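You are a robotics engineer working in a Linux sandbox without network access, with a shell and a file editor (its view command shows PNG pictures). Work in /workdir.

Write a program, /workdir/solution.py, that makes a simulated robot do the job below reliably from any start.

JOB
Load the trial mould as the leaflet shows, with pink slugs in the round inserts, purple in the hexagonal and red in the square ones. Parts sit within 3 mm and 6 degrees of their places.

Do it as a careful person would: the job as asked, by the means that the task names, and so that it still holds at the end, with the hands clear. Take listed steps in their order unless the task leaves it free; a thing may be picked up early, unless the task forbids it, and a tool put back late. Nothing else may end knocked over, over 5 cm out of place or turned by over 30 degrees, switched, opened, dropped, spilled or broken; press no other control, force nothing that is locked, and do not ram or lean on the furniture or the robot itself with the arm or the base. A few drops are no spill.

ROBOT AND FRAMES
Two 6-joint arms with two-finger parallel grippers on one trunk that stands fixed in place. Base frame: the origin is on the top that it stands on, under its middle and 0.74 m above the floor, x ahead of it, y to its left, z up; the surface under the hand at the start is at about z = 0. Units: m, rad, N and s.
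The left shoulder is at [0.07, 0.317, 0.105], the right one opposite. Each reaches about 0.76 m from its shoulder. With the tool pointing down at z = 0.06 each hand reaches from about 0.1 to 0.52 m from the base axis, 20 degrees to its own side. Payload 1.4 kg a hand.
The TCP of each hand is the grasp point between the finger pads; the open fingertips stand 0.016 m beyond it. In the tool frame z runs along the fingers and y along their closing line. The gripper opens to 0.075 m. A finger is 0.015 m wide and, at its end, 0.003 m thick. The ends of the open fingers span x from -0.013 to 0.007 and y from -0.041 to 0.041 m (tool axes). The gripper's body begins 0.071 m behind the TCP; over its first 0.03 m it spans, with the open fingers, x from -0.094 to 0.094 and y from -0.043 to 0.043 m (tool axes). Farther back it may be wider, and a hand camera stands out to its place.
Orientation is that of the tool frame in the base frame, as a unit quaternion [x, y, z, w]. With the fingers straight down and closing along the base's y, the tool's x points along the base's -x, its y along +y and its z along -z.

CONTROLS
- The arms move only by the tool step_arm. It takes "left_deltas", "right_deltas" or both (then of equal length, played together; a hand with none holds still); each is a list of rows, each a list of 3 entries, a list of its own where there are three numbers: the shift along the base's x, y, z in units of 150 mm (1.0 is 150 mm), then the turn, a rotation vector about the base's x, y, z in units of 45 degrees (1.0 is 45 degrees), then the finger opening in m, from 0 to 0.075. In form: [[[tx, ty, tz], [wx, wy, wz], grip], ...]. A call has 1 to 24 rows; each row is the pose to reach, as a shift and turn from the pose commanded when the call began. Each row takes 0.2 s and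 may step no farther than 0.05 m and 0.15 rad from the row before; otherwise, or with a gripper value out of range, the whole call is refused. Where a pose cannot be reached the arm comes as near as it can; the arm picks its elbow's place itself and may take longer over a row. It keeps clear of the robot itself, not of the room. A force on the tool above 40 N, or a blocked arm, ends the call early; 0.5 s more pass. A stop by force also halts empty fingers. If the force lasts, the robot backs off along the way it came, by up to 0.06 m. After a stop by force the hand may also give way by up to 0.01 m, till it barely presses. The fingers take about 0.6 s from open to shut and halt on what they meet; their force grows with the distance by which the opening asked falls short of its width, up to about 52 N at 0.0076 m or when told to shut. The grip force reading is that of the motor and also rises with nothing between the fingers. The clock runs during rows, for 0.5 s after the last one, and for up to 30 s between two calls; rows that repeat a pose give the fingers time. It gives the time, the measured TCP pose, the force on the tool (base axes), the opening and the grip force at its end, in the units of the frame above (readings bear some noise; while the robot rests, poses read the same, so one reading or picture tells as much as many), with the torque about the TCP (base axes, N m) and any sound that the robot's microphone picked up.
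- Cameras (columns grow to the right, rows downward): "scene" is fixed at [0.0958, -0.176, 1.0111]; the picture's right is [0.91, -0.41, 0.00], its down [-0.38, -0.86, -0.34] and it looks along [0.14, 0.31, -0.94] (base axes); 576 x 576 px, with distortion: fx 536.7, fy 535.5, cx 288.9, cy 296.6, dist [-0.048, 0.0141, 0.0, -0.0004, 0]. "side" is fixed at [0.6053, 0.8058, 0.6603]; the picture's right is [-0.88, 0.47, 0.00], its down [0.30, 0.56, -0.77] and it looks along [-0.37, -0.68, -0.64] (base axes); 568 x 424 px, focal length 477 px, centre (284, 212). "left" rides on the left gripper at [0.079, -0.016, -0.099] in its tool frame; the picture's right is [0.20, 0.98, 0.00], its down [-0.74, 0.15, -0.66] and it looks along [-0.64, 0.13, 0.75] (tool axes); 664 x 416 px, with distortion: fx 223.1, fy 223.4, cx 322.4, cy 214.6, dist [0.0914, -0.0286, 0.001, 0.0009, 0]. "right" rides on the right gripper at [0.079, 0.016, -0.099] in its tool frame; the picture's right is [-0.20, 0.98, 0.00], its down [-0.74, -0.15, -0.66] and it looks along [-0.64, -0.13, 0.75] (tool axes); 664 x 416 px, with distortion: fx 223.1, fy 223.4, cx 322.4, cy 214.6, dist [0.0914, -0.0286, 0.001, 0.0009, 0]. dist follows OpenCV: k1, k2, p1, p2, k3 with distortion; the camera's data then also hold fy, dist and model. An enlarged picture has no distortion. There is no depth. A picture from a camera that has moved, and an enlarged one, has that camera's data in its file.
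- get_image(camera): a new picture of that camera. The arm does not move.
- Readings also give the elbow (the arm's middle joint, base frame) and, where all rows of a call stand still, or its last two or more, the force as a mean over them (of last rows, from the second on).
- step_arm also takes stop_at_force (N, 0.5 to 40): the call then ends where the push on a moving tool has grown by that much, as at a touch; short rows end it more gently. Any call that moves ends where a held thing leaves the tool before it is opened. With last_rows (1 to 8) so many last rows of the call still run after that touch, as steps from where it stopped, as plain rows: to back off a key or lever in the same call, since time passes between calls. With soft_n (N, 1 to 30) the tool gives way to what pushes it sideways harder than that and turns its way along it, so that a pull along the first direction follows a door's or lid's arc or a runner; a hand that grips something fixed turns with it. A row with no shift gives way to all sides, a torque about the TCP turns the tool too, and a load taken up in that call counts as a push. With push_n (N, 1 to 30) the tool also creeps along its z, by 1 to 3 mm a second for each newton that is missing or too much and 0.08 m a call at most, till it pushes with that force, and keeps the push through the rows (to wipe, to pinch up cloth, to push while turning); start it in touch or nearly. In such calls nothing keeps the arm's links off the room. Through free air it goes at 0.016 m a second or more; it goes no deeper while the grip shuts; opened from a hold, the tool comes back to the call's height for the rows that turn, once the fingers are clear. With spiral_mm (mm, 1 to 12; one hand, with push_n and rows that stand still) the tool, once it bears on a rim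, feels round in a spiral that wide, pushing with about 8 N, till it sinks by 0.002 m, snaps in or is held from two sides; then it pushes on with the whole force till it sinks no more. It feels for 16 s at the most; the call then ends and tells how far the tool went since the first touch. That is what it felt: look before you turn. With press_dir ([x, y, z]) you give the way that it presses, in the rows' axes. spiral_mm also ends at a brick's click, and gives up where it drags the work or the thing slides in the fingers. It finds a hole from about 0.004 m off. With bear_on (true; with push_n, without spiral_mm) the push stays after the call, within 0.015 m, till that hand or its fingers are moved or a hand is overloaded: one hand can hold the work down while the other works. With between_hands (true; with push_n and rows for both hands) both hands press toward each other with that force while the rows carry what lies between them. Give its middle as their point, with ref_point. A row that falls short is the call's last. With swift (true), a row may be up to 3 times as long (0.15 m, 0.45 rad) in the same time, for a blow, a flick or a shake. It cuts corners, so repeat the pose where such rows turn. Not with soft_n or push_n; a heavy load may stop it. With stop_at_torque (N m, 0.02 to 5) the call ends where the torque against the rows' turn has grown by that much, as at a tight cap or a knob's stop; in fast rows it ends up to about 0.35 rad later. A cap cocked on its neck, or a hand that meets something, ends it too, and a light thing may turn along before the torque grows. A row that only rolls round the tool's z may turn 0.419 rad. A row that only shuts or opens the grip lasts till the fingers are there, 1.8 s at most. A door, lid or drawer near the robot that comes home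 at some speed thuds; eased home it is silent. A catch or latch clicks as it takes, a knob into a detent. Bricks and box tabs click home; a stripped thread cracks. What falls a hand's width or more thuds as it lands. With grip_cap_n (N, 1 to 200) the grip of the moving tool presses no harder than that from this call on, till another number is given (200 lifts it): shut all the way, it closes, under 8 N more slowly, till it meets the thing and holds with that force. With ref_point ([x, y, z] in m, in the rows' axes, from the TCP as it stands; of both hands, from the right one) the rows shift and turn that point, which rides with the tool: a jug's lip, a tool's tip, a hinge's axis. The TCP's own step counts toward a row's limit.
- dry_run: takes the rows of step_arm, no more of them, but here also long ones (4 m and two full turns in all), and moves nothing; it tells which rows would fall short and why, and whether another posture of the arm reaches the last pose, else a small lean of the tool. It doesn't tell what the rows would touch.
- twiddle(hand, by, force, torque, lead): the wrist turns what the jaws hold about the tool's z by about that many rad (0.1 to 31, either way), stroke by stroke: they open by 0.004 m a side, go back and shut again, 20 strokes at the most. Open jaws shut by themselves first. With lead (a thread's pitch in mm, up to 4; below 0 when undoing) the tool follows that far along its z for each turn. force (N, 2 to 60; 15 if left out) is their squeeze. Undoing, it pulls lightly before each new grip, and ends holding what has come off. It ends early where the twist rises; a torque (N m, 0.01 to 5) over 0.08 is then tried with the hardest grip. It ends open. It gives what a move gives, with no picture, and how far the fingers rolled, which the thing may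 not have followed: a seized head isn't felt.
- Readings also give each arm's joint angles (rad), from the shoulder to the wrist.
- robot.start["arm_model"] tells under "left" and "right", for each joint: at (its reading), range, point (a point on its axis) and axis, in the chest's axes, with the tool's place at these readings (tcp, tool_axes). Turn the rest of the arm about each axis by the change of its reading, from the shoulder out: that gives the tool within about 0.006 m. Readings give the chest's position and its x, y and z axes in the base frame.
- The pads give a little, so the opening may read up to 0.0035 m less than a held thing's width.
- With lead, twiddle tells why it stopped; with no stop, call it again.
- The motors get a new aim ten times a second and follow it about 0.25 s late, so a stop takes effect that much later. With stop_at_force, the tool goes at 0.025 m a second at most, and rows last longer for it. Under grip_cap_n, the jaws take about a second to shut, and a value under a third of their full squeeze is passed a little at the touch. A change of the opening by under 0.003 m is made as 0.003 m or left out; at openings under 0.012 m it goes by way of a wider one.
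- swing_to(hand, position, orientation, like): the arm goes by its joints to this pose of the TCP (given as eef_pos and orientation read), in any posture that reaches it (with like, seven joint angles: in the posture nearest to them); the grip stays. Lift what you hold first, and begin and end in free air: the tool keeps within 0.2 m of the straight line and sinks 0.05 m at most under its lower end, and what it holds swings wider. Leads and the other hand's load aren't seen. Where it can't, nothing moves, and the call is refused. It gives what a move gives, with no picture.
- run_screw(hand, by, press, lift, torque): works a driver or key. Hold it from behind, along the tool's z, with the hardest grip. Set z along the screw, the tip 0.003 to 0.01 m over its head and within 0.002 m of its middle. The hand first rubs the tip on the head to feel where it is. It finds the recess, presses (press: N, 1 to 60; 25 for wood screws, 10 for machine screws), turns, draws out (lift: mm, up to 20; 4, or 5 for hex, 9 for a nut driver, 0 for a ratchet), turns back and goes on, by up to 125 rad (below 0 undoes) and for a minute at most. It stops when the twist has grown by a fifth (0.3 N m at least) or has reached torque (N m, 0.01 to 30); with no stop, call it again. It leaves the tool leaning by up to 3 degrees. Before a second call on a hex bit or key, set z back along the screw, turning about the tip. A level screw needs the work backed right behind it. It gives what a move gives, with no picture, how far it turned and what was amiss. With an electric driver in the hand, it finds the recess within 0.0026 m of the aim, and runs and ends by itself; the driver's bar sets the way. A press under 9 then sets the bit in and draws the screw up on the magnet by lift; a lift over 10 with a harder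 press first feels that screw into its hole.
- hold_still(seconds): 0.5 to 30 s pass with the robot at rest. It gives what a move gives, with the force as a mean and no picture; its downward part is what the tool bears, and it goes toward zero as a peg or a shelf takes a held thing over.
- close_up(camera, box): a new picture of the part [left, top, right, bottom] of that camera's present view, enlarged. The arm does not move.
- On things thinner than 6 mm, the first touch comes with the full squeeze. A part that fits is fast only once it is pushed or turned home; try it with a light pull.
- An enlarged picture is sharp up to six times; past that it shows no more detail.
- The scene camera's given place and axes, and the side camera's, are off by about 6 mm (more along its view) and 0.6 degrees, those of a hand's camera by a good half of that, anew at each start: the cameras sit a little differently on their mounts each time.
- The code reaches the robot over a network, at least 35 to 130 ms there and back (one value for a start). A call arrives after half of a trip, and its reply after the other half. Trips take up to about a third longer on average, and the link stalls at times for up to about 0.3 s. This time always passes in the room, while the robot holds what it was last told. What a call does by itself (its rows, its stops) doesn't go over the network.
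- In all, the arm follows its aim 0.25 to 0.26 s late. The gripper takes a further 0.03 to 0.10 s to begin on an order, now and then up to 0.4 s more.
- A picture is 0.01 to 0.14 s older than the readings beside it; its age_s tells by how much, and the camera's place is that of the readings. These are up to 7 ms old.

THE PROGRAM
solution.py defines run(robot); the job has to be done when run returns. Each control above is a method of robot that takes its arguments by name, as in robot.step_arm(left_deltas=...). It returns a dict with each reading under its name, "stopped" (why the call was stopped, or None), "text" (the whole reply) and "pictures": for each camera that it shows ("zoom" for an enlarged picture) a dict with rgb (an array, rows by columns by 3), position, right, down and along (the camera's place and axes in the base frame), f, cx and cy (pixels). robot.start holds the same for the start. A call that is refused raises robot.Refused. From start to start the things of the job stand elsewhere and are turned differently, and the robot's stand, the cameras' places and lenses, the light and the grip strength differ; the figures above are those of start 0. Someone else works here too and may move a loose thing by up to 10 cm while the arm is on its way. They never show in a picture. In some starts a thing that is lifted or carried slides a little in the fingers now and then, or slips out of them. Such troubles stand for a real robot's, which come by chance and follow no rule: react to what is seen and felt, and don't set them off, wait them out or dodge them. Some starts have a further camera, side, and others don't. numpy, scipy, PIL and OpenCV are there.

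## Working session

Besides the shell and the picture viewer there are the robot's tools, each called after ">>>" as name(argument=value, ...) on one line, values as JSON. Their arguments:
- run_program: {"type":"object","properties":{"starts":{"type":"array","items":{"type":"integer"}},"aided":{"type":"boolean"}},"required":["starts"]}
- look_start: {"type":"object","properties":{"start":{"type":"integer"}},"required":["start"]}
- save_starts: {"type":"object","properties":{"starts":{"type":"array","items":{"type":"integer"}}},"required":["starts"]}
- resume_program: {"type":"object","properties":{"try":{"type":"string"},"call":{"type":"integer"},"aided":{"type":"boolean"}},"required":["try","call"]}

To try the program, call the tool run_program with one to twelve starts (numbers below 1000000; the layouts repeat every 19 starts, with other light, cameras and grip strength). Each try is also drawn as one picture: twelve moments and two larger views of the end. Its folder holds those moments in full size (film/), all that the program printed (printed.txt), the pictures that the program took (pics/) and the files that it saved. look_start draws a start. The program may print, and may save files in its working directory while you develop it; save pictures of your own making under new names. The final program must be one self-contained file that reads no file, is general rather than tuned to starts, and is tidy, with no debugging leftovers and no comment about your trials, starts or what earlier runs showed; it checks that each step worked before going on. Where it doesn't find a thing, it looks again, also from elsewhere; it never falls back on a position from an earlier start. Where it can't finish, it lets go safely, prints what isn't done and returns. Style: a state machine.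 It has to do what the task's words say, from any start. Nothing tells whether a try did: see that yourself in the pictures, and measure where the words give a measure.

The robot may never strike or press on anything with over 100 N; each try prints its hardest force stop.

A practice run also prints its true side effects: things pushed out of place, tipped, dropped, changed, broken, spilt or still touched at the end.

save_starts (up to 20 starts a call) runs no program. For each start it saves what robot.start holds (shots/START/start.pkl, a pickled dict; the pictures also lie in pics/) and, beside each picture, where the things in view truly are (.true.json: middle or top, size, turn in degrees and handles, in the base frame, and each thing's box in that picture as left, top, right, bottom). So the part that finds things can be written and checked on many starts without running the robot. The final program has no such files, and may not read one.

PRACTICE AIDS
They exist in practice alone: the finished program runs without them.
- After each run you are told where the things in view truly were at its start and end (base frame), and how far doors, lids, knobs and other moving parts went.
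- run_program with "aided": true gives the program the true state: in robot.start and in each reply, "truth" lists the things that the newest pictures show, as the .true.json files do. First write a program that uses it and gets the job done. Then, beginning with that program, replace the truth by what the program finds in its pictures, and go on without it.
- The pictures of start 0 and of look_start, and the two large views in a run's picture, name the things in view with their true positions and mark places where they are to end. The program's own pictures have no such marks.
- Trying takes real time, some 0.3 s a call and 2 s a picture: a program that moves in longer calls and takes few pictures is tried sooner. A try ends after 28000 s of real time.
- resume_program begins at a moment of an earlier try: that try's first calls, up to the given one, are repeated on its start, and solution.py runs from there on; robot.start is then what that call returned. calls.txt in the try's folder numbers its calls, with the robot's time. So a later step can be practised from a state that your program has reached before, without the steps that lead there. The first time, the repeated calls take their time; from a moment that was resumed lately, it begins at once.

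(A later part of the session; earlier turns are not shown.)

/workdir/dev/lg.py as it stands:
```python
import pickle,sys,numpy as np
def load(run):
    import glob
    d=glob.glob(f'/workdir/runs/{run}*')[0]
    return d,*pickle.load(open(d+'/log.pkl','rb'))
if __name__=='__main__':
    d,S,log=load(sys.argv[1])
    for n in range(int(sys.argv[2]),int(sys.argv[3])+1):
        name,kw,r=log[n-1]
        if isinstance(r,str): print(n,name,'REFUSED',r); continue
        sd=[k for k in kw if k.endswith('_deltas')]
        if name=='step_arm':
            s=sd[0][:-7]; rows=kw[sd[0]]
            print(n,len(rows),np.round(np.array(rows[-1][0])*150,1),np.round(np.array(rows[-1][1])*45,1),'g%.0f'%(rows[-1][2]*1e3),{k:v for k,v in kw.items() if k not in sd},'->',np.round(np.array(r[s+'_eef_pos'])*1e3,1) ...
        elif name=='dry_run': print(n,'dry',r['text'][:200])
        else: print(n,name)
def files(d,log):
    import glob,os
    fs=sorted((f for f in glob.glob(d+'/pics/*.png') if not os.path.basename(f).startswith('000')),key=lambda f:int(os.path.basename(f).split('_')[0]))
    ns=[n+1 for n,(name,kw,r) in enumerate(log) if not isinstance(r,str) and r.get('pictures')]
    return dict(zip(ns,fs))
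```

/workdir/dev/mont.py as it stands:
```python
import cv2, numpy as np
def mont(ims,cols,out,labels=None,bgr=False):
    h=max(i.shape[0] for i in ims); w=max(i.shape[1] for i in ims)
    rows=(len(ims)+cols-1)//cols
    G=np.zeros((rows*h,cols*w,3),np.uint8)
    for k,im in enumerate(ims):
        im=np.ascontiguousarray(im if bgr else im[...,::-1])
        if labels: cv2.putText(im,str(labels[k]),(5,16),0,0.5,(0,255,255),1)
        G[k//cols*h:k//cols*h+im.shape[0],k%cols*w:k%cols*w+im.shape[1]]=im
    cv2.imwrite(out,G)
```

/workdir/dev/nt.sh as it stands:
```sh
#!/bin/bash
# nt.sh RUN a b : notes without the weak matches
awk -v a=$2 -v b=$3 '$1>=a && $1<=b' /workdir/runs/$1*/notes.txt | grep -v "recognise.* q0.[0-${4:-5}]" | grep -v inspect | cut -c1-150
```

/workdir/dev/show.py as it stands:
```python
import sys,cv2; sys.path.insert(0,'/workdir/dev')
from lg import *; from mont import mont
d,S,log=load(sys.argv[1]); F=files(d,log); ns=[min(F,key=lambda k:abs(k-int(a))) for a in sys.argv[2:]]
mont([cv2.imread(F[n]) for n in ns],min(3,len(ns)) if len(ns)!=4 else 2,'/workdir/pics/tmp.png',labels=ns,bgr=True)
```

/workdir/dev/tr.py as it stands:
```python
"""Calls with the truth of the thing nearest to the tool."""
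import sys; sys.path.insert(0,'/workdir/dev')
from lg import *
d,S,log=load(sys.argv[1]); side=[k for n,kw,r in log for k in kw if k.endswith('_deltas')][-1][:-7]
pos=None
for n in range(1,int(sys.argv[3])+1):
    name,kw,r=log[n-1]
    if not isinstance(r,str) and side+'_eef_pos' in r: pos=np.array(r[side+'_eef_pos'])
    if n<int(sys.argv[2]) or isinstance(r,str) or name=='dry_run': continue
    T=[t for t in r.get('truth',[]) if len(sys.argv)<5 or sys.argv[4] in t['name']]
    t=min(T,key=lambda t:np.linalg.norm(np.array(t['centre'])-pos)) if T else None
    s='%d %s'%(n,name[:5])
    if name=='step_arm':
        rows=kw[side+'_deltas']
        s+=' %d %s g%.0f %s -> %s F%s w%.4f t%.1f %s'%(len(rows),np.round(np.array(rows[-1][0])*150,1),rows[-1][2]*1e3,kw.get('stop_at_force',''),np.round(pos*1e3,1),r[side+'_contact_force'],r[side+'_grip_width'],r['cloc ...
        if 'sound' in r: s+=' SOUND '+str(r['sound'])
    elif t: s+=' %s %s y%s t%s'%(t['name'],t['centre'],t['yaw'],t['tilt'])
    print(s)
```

View /workdir/pics/tmp.png

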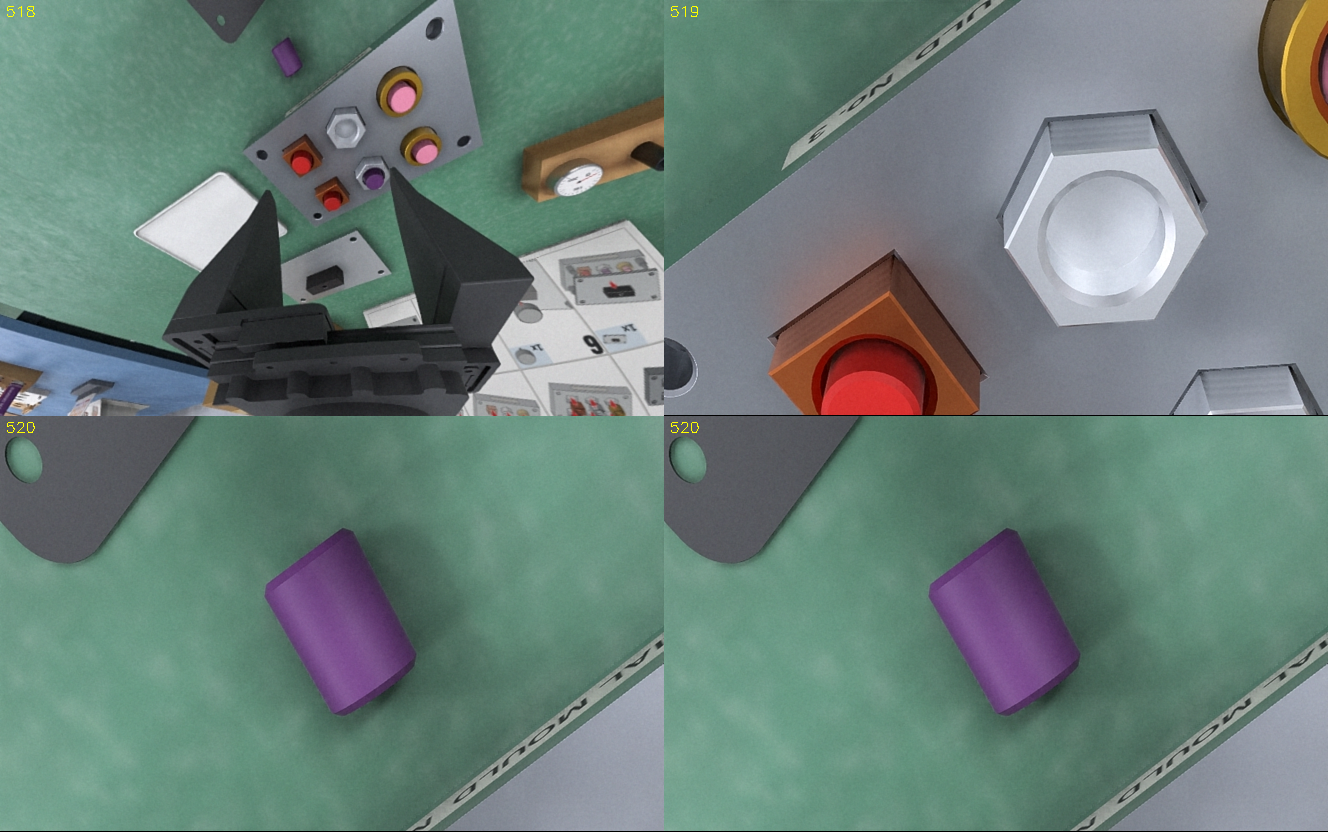

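```bash
cd /workdir; bash dev/nt.sh 016_start203 398 472 2 | head -60; grep -n "inspect purple" runs/016_start203/notes.txt | awk '$2>=400 && $2<435' | head; python dev/show.py 016_start203 436 437 438 441 442 443
```

```text
399  inject above [ 322.4695 -279.1272   89.3491]
401 ! ALIGN: INJECTED above purple slug
401 RECOVER purple slug t=863
403 REVIEW  t=864
406  sight mould q0.71 s0.85 c0.00 at(286 -279 0.3|0.1) d(-0.4 -1.4 0.3|0.1 0.3)
420  sight mould q0.69 s0.85 c0.00 at(287 -280 0.2|0.1) d(0.9 -1.1 -0.0|0.2 0.1)
428  sight mould q0.72 s0.84 c0.00 at(286 -280 -0.1|0.4) d(-1.0 0.2 -0.3|0.3 -0.5)
433 CHOOSE  t=890
433 SEARCH purple slug t=890
437  recognise purple slug q0.86 s0.76 c0.99 at(320 -279 39.7|51.8)
437  echoes 0.5214
438  recognise purple slug q0.86 s0.76 c0.99 at(320 -279 39.8|51.8)
438  echoes 0.5159
442  recognise purple slug q0.87 s0.77 c0.99 at(321 -280 39.8|51.9)
442  echoes 0.5777
443  recognise purple slug q0.86 s0.76 c0.99 at(321 -280 39.8|51.8)
443  echoes 0.6097
447  recognise purple slug q0.88 s0.73 c0.99 at(320 -279 39.7|51.9)
447  echoes 0.4897
448  recognise purple slug q0.88 s0.74 c0.99 at(320 -279 39.8|51.9)
448  echoes 0.5196
456  recognise purple slug q0.58 s0.25 c0.94 at(319 -284 33.3|31.4)
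464  recognise purple slug q0.89 s0.61 c0.95 at(320 -279 39.1|51.6)
464  echoes 0.544
465  recognise purple slug q0.89 s0.61 c0.95 at(320 -279 39.2|51.7)
465  echoes 0.5778
469  recognise purple slug q0.86 s0.72 c0.98 at(319 -279 39.1|51.7)
469  echoes 0.7456
470  recognise purple slug q0.88 s0.70 c0.98 at(320 -279 39.0|51.7)
470  echoes 0.7485
470 CHOOSE  t=956
470 SURVEY  t=956
```

View /workdir/pics/tmp.png

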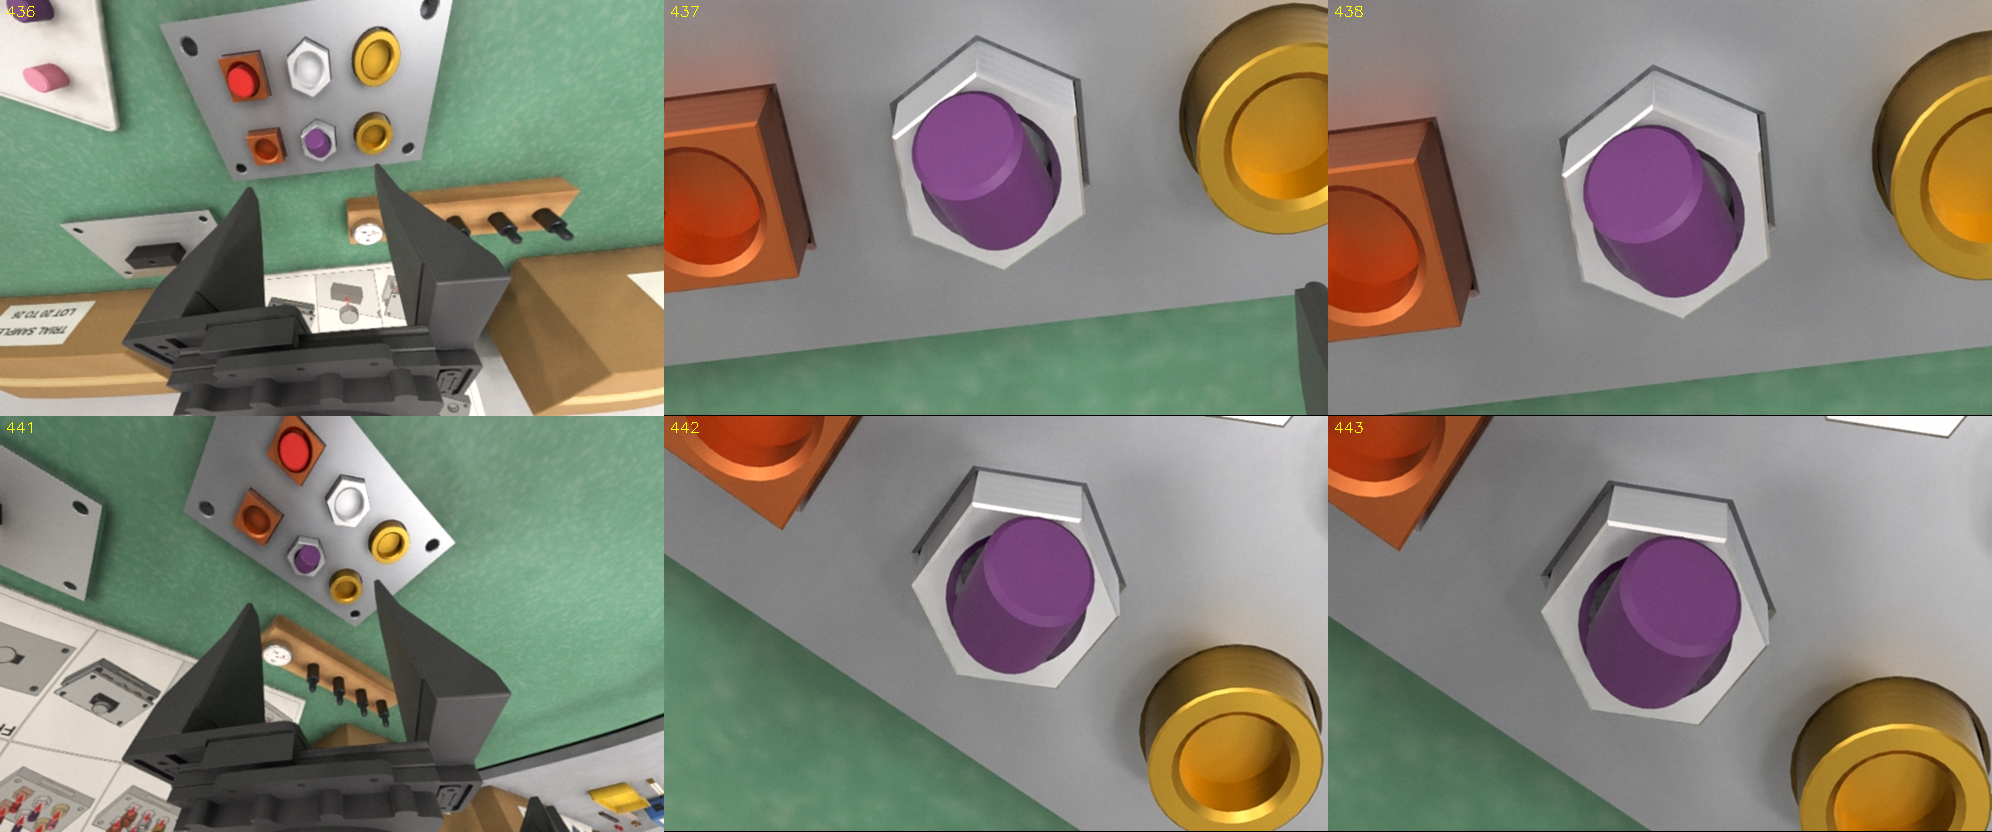

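```bash
cd /workdir; ls -la cases; ls /tmp/*.py; cat dev/viz.py | head -30; cat dev/build.py; grep -h -B1 "echoes 0\.[2-9]" runs/016*/notes.txt | grep -v '^--' | paste - - | cut -c1-140 | awk '{$1=$1};1' | head -70
```

```text
total 48656
drwxr-xr-x 2 agent agent    4096 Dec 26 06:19 .
drwxr-xr-x 8 agent agent    4096 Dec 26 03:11 ..
-rw-r--r-- 1 agent agent 5145256 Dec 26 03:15 012_start100.pkl
-rw-r--r-- 1 agent agent 3251634 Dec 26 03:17 012_start101.pkl
-rw-r--r-- 1 agent agent 4983391 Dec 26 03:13 012_start102.pkl
-rw-r--r-- 1 agent agent 2333583 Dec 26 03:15 012_start103.pkl
-rw-r--r-- 1 agent agent 4359737 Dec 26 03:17 012_start104.pkl
-rw-r--r-- 1 agent agent 2049259 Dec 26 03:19 012_start110.pkl
-rw-r--r-- 1 agent agent 3686793 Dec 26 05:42 013_start101.pkl
-rw-r--r-- 1 agent agent 6406536 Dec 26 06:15 014_start100.pkl
-rw-r--r-- 1 agent agent 5714368 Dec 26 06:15 014_start102.pkl
-rw-r--r-- 1 agent agent 6836301 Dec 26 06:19 014_start104.pkl
-rw-r--r-- 1 agent agent 5020502 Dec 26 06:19 014_start110.pkl
/tmp/e1.py
/tmp/e2.py
/tmp/e3.py
/tmp/e4.py
/tmp/e5.py
/tmp/inj.py
/tmp/j_old.py
/tmp/smoke.py
/tmp/t.py
import sys,pickle; sys.path.insert(0,'/workdir/dev')
from core import *
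from mont import mont
np.set_printoptions(precision=2,suppress=True,linewidth=170)
def draw(view,items,up=1,crop=None):
    im=cv2.resize(view.rgb,None,fx=up,fy=up,interpolation=cv2.INTER_CUBIC)
    for it in items:
        shape,where=it[:2]
        o=Outline(view,shape,where,it[2] if len(it)>2 else ())
        if not len(o.pixels): continue
        d,c=o.match(view,max(1.5,0.4*MM*o.scale))
        for u,dd,cc in zip(o.pixels,d,c):
            cv2.circle(im,tuple(np.round(((u+.5)*up-.5)*16).astype(int)),8,(255,0,0) if abs(dd)<0.8 and cc>.4 else (0,80,255),-1,cv2.LINE_AA,4)
    return im
"""build.py [shim...] -> solution.py ; build.py core -> dev/core.py only"""
import sys,glob,re
src=''.join(open(f).read() for f in sorted(glob.glob('/workdir/dev/src/*.py'))).rstrip()+'\n'
open('/workdir/dev/core.py','w').write(src+'\n\ndef note(*a):\n    pass\n')
if sys.argv[1:]!=['core']:
    if not sys.argv[1:]: src=re.sub(r'(?m)^ *note\(.*\n','',src)
    for f in sys.argv[1:]: src+='\n\n'+open(f).read()
    open('/workdir/solution.py','w').write(src)
377 recognise pink slug q0.89 s0.80 c1.00 at(251 -319 42.5|0.2) 377 echoes 0.3607
437 recognise purple slug q0.86 s0.76 c0.99 at(320 -279 39.7|51.8) 437 echoes 0.5214
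438 recognise purple slug q0.86 s0.76 c0.99 at(320 -279 39.8|51.8) 438 echoes 0.5159
442 recognise purple slug q0.87 s0.77 c0.99 at(321 -280 39.8|51.9) 442 echoes 0.5777
443 recognise purple slug q0.86 s0.76 c0.99 at(321 -280 39.8|51.8) 443 echoes 0.6097
447 recognise purple slug q0.88 s0.73 c0.99 at(320 -279 39.7|51.9) 447 echoes 0.4897
448 recognise purple slug q0.88 s0.74 c0.99 at(320 -279 39.8|51.9) 448 echoes 0.5196
464 recognise purple slug q0.89 s0.61 c0.95 at(320 -279 39.1|51.6) 464 echoes 0.544
465 recognise purple slug q0.89 s0.61 c0.95 at(320 -279 39.2|51.7) 465 echoes 0.5778
469 recognise purple slug q0.86 s0.72 c0.98 at(319 -279 39.1|51.7) 469 echoes 0.7456
470 recognise purple slug q0.88 s0.70 c0.98 at(320 -279 39.0|51.7) 470 echoes 0.7485
515 recognise purple slug q0.85 s0.77 c0.99 at(320 -279 39.7|51.9) 515 echoes 0.5252
516 recognise purple slug q0.84 s0.75 c0.99 at(320 -279 39.7|51.9) 516 echoes 0.5269
520 recognise purple slug q0.87 s0.77 c0.99 at(320 -279 40.0|51.9) 520 echoes 0.5746
521 recognise purple slug q0.86 s0.77 c0.99 at(320 -279 39.9|51.8) 521 echoes 0.5811
525 recognise purple slug q0.88 s0.73 c0.99 at(320 -279 39.6|52.0) 525 echoes 0.4871
526 recognise purple slug q0.88 s0.73 c0.99 at(320 -279 39.7|52.0) 526 echoes 0.5025
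542 recognise purple slug q0.89 s0.59 c0.94 at(320 -280 39.4|51.7) 542 echoes 0.5481
543 recognise purple slug q0.91 s0.59 c0.95 at(320 -280 39.0|51.8) 543 echoes 0.5657
547 recognise purple slug q0.89 s0.70 c0.98 at(320 -280 39.3|51.7) 547 echoes 0.7448
548 recognise purple slug q0.88 s0.70 c0.98 at(319 -280 39.3|51.7) 548 echoes 0.7458
585 recognise purple slug q0.89 s0.64 c0.97 at(320 -280 38.8|51.7) 585 echoes 0.7008
589 recognise purple slug q0.90 s0.64 c0.97 at(319 -280 38.1|51.6) 589 echoes 0.8286
593 recognise purple slug q0.85 s0.75 c0.98 at(320 -280 39.5|51.9) 593 echoes 0.4914
594 recognise purple slug q0.72 s0.80 c0.99 at(320 -280 40.2|50.9) 594 echoes 0.5506
598 recognise purple slug q0.88 s0.77 c0.99 at(321 -279 40.0|51.9) 598 echoes 0.6004
599 recognise purple slug q0.79 s0.79 c0.99 at(320 -279 40.6|50.9) 599 echoes 0.5938
603 recognise purple slug q0.86 s0.73 c0.99 at(320 -279 39.9|52.0) 603 echoes 0.5304
604 recognise purple slug q0.86 s0.74 c0.99 at(320 -279 40.0|51.9) 604 echoes 0.4997
620 recognise purple slug q0.89 s0.57 c0.94 at(320 -279 39.1|51.8) 620 echoes 0.5429
621 recognise purple slug q0.89 s0.57 c0.94 at(320 -279 39.0|51.7) 621 echoes 0.527
625 recognise purple slug q0.88 s0.70 c0.98 at(319 -279 39.3|51.7) 625 echoes 0.7356
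626 recognise purple slug q0.86 s0.71 c0.98 at(319 -279 39.3|51.7) 626 echoes 0.7529
670 recognise purple slug q0.86 s0.75 c0.99 at(320 -280 39.5|51.8) 670 echoes 0.5083
671 recognise purple slug q0.86 s0.75 c0.99 at(320 -280 39.7|51.9) 671 echoes 0.5273
675 recognise purple slug q0.88 s0.77 c0.99 at(320 -279 39.7|51.9) 675 echoes 0.5789
676 recognise purple slug q0.88 s0.77 c0.99 at(320 -279 39.7|51.9) 676 echoes 0.6022
680 recognise purple slug q0.89 s0.73 c0.99 at(320 -279 40.0|51.9) 680 echoes 0.5168
681 recognise purple slug q0.88 s0.73 c0.99 at(320 -279 40.0|51.9) 681 echoes 0.498
697 recognise purple slug q0.87 s0.61 c0.95 at(320 -280 39.1|51.7) 697 echoes 0.559
698 recognise purple slug q0.87 s0.61 c0.94 at(320 -280 39.2|51.7) 698 echoes 0.598
702 recognise purple slug q0.88 s0.70 c0.98 at(320 -280 39.3|51.8) 702 echoes 0.7485
703 recognise purple slug q0.87 s0.70 c0.98 at(320 -280 39.1|51.7) 703 echoes 0.7485
708 recognise purple slug q0.87 s0.54 c0.97 at(320 -280 39.2|51.8) 708 echoes 0.4986
743 recognise purple slug q0.92 s0.68 c0.97 at(320 -280 39.2|51.7) 743 echoes 0.5878
747 recognise purple slug q0.85 s0.75 c0.99 at(320 -280 39.6|51.9) 747 echoes 0.5145
748 recognise purple slug q0.86 s0.75 c0.99 at(320 -280 39.7|51.9) 748 echoes 0.515
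752 recognise purple slug q0.88 s0.77 c0.99 at(320 -279 40.0|51.9) 752 echoes 0.5478
753 recognise purple slug q0.88 s0.78 c0.99 at(320 -279 39.9|51.9) 753 echoes 0.5695
757 recognise purple slug q0.88 s0.73 c0.99 at(320 -279 40.0|52.0) 757 echoes 0.4871
758 recognise purple slug q0.88 s0.73 c0.99 at(320 -279 40.0|52.0) 758 echoes 0.4997
774 recognise purple slug q0.89 s0.59 c0.95 at(320 -280 39.2|51.7) 774 echoes 0.5352
775 recognise purple slug q0.88 s0.59 c0.94 at(320 -280 39.1|51.7) 775 echoes 0.5353
779 recognise purple slug q0.89 s0.72 c0.98 at(320 -280 39.5|51.7) 779 echoes 0.7542
780 recognise purple slug q0.88 s0.71 c0.98 at(320 -280 39.4|51.7) 780 echoes 0.7532
359 recognise pink slug q0.89 s0.80 c0.98 at(232 -307 42.6|0.4) 359 echoes 0.5673
360 recognise pink slug q0.89 s0.80 c0.99 at(232 -307 42.6|0.4) 360 echoes 0.5641
364 recognise pink slug q0.88 s0.80 c0.93 at(233 -308 42.5|0.3) 364 echoes 0.2297
```

```bash
cd /workdir; grep -h "inspect red slug" runs/01[456]*/notes.txt | awk '{q=substr($5,2)+0; c=substr($7,2)+0; printf "%.1f %.1f\n", q, c}' | sort | uniq -c; echo; grep -h "recognise red slug" runs/01[456]*/notes.txt | awk '{q=substr($5,2)+0; c=substr($7,2)+0; printf "%.1f %.1f\n", q, c}' | sort | uniq -c;  bash dev/nt.sh 016_start200 730 1040 5 | grep -v echoes | head -150
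```

```text
      1 0.2 0.0
      1 0.2 0.1
     18 0.3 0.0
      1 0.3 0.1
     43 0.4 0.0
      2 0.4 0.1
     15 0.5 0.0
     79 0.8 1.0
     13 0.9 1.0

      1 0.6 0.0
      3 0.7 0.9
      1 0.7 1.0
      1 0.8 0.9
      6 0.8 1.0
      9 0.9 0.9
     55 0.9 1.0
730  pick lid q0.76 s0.88 c0.89 at(396 -506 1.1|0.3) d(2.8 -1.8 3.1|0.7 -0.0)
732  pick lid q0.78 s0.83 c0.88 at(395 -506 0.9|0.3) d(-0.6 0.5 -0.2|0.0 0.1)
734  grip lid 0.0639
735  inject lift [ 397.2976 -506.4413   83.2687]
736 ! CARRY: INJECTED lift lid
736 RECOVER lid t=1220
738 CHOOSE  t=1221
738 SEARCH lid t=1221
741  recognise lid q0.81 s0.73 c0.90 at(399 -509 0.7|0.6)
741 CHOOSE  t=1225
741 REVIEW  t=1225
744  sight mould q0.69 s0.83 c0.00 at(211 -350 -0.2|0.5) d(-0.5 -0.1 -0.2|0.5 -0.1)
763  sight mould q0.71 s0.86 c0.00 at(212 -350 -0.2|0.4) d(0.7 -0.1 -0.0|0.3 0.0)
763 CHOOSE  t=1243
765  plan seatings 5.0 5.4857
765 PICK lid t=1244
767  pick lid q0.76 s0.88 c0.89 at(400 -497 1.3|0.2) d(1.1 11.7 0.6|0.4 0.0)
769  pick lid q0.21 s0.68 c0.25 at(377 -493 -9.3|15.7) d(-22.8 4.1 -10.6|15.8 0.9)
769 ! PICK: the lid is not where it was
769 RECOVER lid t=1251
770 CHOOSE  t=1253
770 SURVEY  t=1253
773  recognise lid q0.70 s0.75 c0.80 at(411 -415 -0.6|0.3)
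774  recognise thermometer q0.83 s0.71 c0.75 at(348 -228 8.8|0.6)
777  recognise lid q0.79 s0.66 c0.82 at(411 -417 -0.9|0.3)
777  recognise rack q0.80 s0.78 c0.90 at(382 -147 -0.3|0.3)
777  recognise tray q0.83 s0.84 c0.96 at(134 -607 -3.8|0.2)
780  recognise lid q0.83 s0.71 c0.81 at(411 -418 -1.6|0.3)
780  recognise tray q0.76 s0.70 c0.97 at(135 -609 -3.0|0.5)
783  recognise lid q0.82 s0.62 c0.81 at(413 -417 0.5|0.4)
783  recognise tray q0.67 s0.28 c1.00 at(135 -606 -0.1|0.6)
786  recognise lid q0.73 s0.84 c0.90 at(415 -417 -1.5|0.7)
786  recognise rack q0.98 s0.27 c0.97 at(389 -133 0.6|0.6)
789  recognise rack q0.92 s0.73 c0.94 at(388 -132 1.3|0.6)
792  recognise rack q0.94 s0.55 c0.97 at(387 -130 -0.6|0.6)
795  recognise rack q0.89 s0.83 c0.95 at(386 -131 -1.4|0.5)
798  recognise lid q0.75 s0.70 c0.77 at(410 -415 -2.2|0.6)
798  recognise rack q0.87 s0.56 c0.92 at(387 -133 -0.3|0.4)
798 CHOOSE  t=1307
798 REVIEW  t=1307
801  sight mould q0.69 s0.84 c0.00 at(211 -351 -0.0|0.5) d(-0.6 -0.5 -0.0|0.5 -0.3)
820  sight mould q0.70 s0.86 c0.00 at(212 -350 -0.2|0.4) d(0.6 0.6 -0.2|0.2 0.3)
820 CHOOSE  t=1329
822  plan seatings 5.0 5.2113
822 PICK lid t=1330
824  pick lid q0.77 s0.88 c0.89 at(412 -417 0.7|0.3) d(0.4 1.3 2.3|0.2 0.1)
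826  pick lid q0.76 s0.80 c0.89 at(411 -417 0.5|0.3) d(-0.8 -0.0 -0.2|0.0 -0.0)
828  pick lid q0.78 s0.82 c0.88 at(411 -415 1.3|0.4) d(0.6 1.5 0.9|0.1 0.3)
832  grip lid 0.0639
833 CARRY lid t=1341
834  hold lid q0.82 s0.79 c0.00 at(414 -415 82.9|0.2) d(-0.6 -0.0 -0.7|0.0 -0.2)
837 ALIGN lid t=1346
838  hold lid q0.85 s0.79 c0.00 at(210 -350 90.6|0.5) d(0.0 -0.0 -0.0|0.0 0.0)
838  sight mould q0.70 s0.12 c0.00 at(212 -351 0.2|0.0) d(-0.0 -0.7 0.2|0.0 -0.3)
838  miss 6.3811
840  hold lid q0.84 s0.79 c0.00 at(212 -351 75.1|0.1) d(0.0 0.0 -0.0|0.0 -0.0)
840  sight mould q0.68 s0.11 c0.00 at(212 -351 0.1|0.0) d(-0.2 -0.3 0.1|0.0 0.1)
840  miss 1.1731
840 INSERT lid t=1350
841  left 0.811 1.217 -1.0
843 CHECK lid t=1355
844  check lid q0.89 s0.78 c0.00 at(212 -351 53.1|0.0) d(0.4 0.5 -0.0|0.0 -0.1)
844 CHOOSE  t=1356
846  plan seatings 15.0 14.4049
846 PICK thermometer t=1357
848  pick thermometer q0.72 s0.94 c0.79 at(349 -228 8.7|1.0) d(0.7 0.1 -0.2|0.4 -0.5)
850  pick thermometer q0.87 s0.89 c0.72 at(348 -228 9.2|0.5) d(-0.6 -0.1 0.6|1.3 -2.9)
854  grip thermometer 0.0372
857  inject mid [ 300.2453 -292.6748  112.7647]
859 ! CARRY: INJECTED mid thermometer
859 RECOVER thermometer t=1371
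860 REVIEW  t=1371
863  sight mould q0.79 s0.85 c0.00 at(211 -350 -0.0|0.4) d(-0.6 0.9 -0.0|0.4 -0.1)
867  sight mould q0.80 s0.91 c0.00 at(211 -350 0.2|0.2) d(0.0 0.8 0.2|0.2 0.2)
868 CHOOSE  t=1378
868 SEARCH thermometer t=1378
874  recognise thermometer q0.76 s0.82 c0.77 at(383 -284 32.2|179.5)
874 CHOOSE  t=1409
876  plan restings 155.0 25.533
876 PICK thermometer t=1414
878  pick thermometer q0.68 s0.75 c0.99 at(382 -285 28.9|178.9) d(-1.3 -1.3 -3.2|1.2 0.0)
880  pick thermometer q0.69 s0.75 c0.98 at(380 -283 30.5|179.1) d(-2.0 2.1 1.5|0.2 -0.3)
884 ! PICK: the fingers met something above the thermometer
884 RECOVER thermometer t=1438
885 REVIEW  t=1439
888  sight mould q0.78 s0.84 c0.00 at(211 -351 -0.2|0.3) d(-0.2 -1.8 -0.2|0.3 -0.3)
892  sight mould q0.80 s0.91 c0.00 at(211 -351 0.0|0.2) d(0.2 0.4 0.2|0.1 0.1)
893 CHOOSE  t=1448
893 SURVEY  t=1448
896  recognise rack q0.92 s0.47 c0.92 at(387 -133 -0.5|0.3)
896  recognise tray q0.92 s0.25 c0.18 at(216 -309 -0.0|0.0)
897  recognise thermometer q0.75 s0.82 c0.74 at(383 -284 32.3|179.6)
900  recognise rack q0.85 s0.78 c0.90 at(382 -147 -0.4|0.2)
900  recognise tray q0.81 s0.84 c0.95 at(134 -608 -3.5|0.2)
903  recognise tray q0.75 s0.70 c0.97 at(136 -609 -3.2|0.4)
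906  recognise tray q0.64 s0.28 c1.00 at(135 -606 0.1|0.8)
912  recognise rack q0.94 s0.76 c0.96 at(388 -132 1.3|0.8)
915  recognise rack q0.93 s0.55 c0.98 at(388 -129 -0.6|0.4)
918  recognise rack q0.92 s0.87 c0.93 at(385 -132 -1.3|0.3)
921  recognise rack q0.89 s0.58 c0.89 at(387 -132 -0.9|0.4)
921 CHOOSE  t=1491
923  plan restings 150.0 30.3272
923 PICK thermometer t=1493
926  pick thermometer q0.68 s0.74 c0.99 at(381 -284 30.4|179.3) d(-1.9 -0.1 -1.9|0.6 0.1)
928  pick thermometer q0.71 s0.74 c0.99 at(379 -284 31.8|178.7) d(-1.3 0.4 1.4|0.6 0.3)
933  grip thermometer 0.0366
934 CARRY thermometer t=1517
935  hold thermometer q0.79 s0.58 c0.00 at(374 -284 124.4|176.6) d(-4.9 3.8 -1.4|1.4 -0.1)
935 SET_DOWN thermometer t=1518
944 CHECK thermometer t=1533
945  check thermometer q0.77 s0.90 c0.00 at(229 -113 22.4|89.7) d(-4.4 -1.7 -4.7|9.6 -0.1)
945 CHOOSE  t=1536
947  plan seatings 60.0 29.7514
947 PICK thermometer t=1538
949  pick thermometer q0.66 s0.70 c0.82 at(226 -115 19.2|89.2) d(-3.0 -2.0 -3.2|0.6 0.3)
951  pick thermometer q0.74 s0.69 c0.85 at(225 -116 20.6|89.2) d(-0.9 -0.7 1.4|0.1 0.1)
953  pick thermometer q0.66 s0.70 c0.84 at(225 -116 20.5|89.5) d(0.4 -0.2 -0.1|0.3 0.1)
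955  pick thermometer q0.71 s0.69 c0.86 at(225 -115 19.0|88.5) d(0.3 0.3 -1.5|1.0 -0.0)
957  pick thermometer q0.69 s0.71 c0.85 at(226 -116 19.4|88.8) d(0.6 -0.5 0.4|0.6 -0.4)
959  pick thermometer q0.69 s0.70 c0.84 at(225 -116 20.0|90.0) d(-0.8 -0.1 0.6|1.2 0.2)
960 ! PICK: the hand does not come to rest over the thermometer
960 RECOVER thermometer t=1572
961 REVIEW  t=1573
965  sight mould q0.79 s0.86 c0.00 at(211 -351 -0.1|0.2) d(0.3 -0.1 -0.1|0.2 -0.0)
969  sight mould q0.80 s0.91 c0.00 at(212 -351 0.1|0.0) d(0.5 0.5 0.2|0.2 0.3)
970 CHOOSE  t=1580
970 SEARCH thermometer t=1580
985  recognise thermometer q0.63 s0.79 c0.59 at(227 -114 19.8|90.8)
986  recognise thermometer q0.66 s0.78 c0.60 at(227 -114 19.8|90.9)
987  recognise thermometer q0.65 s0.79 c0.60 at(227 -114 20.6|90.7)
991  recognise thermometer q0.77 s0.20 c0.98 at(228 -112 19.1|88.1)
995  recognise thermometer q0.65 s0.75 c0.56 at(226 -112 21.5|90.8)
1008  recognise thermometer q0.72 s0.84 c0.48 at(228 -114 20.7|90.4)
1008 CHOOSE  t=1670
1010  plan seatings 65.0 25.9067
1010 PICK thermometer t=1672
1012  pick thermometer q0.75 s0.72 c0.84 at(227 -115 19.6|88.5) d(-0.8 -0.8 -1.1|1.9 -0.1)
1014  pick thermometer q0.65 s0.75 c0.71 at(224 -116 21.6|91.4) d(-2.6 -0.8 2.0|2.9 -0.3)
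1019  grip thermometer 0.0369
1020 CARRY thermometer t=1689
1021  hold thermometer q0.76 s0.65 c0.00 at(267 -65 82.1|75.1) d(-1.3 -0.3 1.1|0.7 -0.6)
1024 ALIGN thermometer t=1694
1026  hold thermometer q0.86 s0.65 c0.00 at(212 -347 125.8|1.6) d(0.0 0.0 -0.0|0.2 0.2)
1026  sight lid q0.88 s0.31 c0.00 at(213 -351 53.0|0.3) d(0.8 -0.3 -0.0|0.3 -0.3)
1026  miss 11.0669
1029  hold thermometer q0.86 s0.63 c0.00 at(213 -351 91.1|0.3) d(0.1 -0.1 0.0|0.0 0.5)
1029  sight lid q0.83 s0.43 c0.00 at(212 -352 52.9|0.4) d(-0.4 -0.6 -0.1|0.4 0.2)
1029  miss 1.4102
1031 INSERT thermometer t=1700
1032  left -0.5923 1.0859 1.3884
```

```bash
cd /workdir; python dev/show.py 016_start200 878 880 935 945 951 1021; bash dev/nt.sh 016_start204 768 860 5 | grep -v echoes | tail -32; python dev/tr.py 016_start200 877 886
```

```text
780 SEARCH thermometer t=1255
784  recognise thermometer q0.62 s0.09 c0.87 at(285 -371 7.9|61.7)
786  recognise thermometer q0.71 s0.24 c0.91 at(296 -386 0.4|30.5)
797  recognise thermometer q0.74 s0.25 c0.93 at(294 -338 3.2|27.5)
798  recognise thermometer q0.77 s0.24 c0.91 at(296 -338 0.6|26.6)
817  recognise thermometer q0.74 s0.47 c0.92 at(218 -350 127.6|170.7)
817 CHOOSE  t=1478
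819  plan restings 140.0 38.7909
819 PICK thermometer t=1488
822  pick thermometer q0.83 s0.88 c0.88 at(221 -352 90.1|2.8) d(2.9 -2.0 -37.5|172.4 6.8)
824  plan seatings 45.0 43.7358
827  pick thermometer q0.75 s0.78 c0.43 at(222 -352 88.4|0.4) d(0.6 -0.3 -1.7|2.4 -0.1)
829  pick thermometer q0.78 s0.75 c0.31 at(222 -353 88.3|0.3) d(-0.4 -0.4 -0.1|0.2 0.1)
831  grip thermometer 0.0374
832 CARRY thermometer t=1506
833  hold thermometer q0.69 s0.64 c0.00 at(224 -352 104.5|2.2) d(3.1 0.5 0.5|2.5 -0.4)
836 ALIGN thermometer t=1518
838  hold thermometer q0.72 s0.64 c0.00 at(217 -362 104.4|0.3) d(0.0 -0.1 0.0|0.2 -0.1)
838  sight lid q0.87 s0.44 c0.00 at(219 -363 53.8|0.2) d(1.6 -0.0 0.8|0.2 -0.3)
838  miss 4.1894
841  hold thermometer q0.71 s0.64 c0.00 at(220 -362 92.5|0.1) d(0.1 -0.1 -0.1|0.1 -0.2)
841  sight lid q0.86 s0.42 c0.00 at(219 -364 53.4|0.3) d(-0.6 -1.6 0.4|0.3 -0.3)
841  miss 1.937
844 INSERT thermometer t=1533
845  left 0.765 0.9901 0.7548
847 CHECK thermometer t=1538
848  check thermometer q0.87 s0.71 c0.00 at(219 -363 68.5|0.2) d(0.0 0.4 1.0|0.3 1.5)
848 CHOOSE  t=1538
848 REVIEW  t=1538
851  sight mould q0.76 s0.78 c0.00 at(217 -362 0.0|0.5) d(-2.1 1.2 0.0|0.5 0.3)
852 CHOOSE  t=1542
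852 FINISH thermometer t=1542
877 step_ 23 [102.5   1.6 -12.9] g52  -> [ 389.4 -286.6  126.1] F[1.1, 0.4, 0.7] w0.0516 t953.8 
878 close guide pin [0.275, -0.265, 0.041] y-141.0 t0
879 step_ 14 [  0.8  -0.3 -67.7] g52 25 -> [ 390.6 -286.4   60.3] F[-0.1, -1.3, 1.8] w0.0516 t960.7 
880 close guide pin [0.275, -0.265, 0.041] y-141.0 t0
881 step_ 1 [-2.7  1.1 -0.7] g52  -> [ 388.7 -284.9   58.1] F[-0.5, -0.2, -0.8] w0.0516 t965.4 
882 step_ 1 [-2.3 -0.2  1. ] g52  -> [ 387.4 -285.6   59.2] F[3.5, -1.5, 0.1] w0.0516 t966.2 
883 step_ 13 [ -0.6   0.2 -39.3] g52 8 -> [ 384.7 -285.    24.7] F[-1.5, 0.5, 0.1] w0.0516 t969.6 stopped in row 13 (right hand): the force on the tool change
884 step_ 2 [ 2.1 -0.4 -4.8] g52 11 -> [ 384.9 -284.7   24.6] F[-2.8, 0.2, 0.8] w0.0516 t970.8 stopped in row 2 (right hand): the force on the tool changed
885 step_ 8 [ -1.4   1.1 120.5] g52  -> [ 385.2 -283.3  143.6] F[0.0, -1.4, -0.5] w0.0516 t973.0 
```

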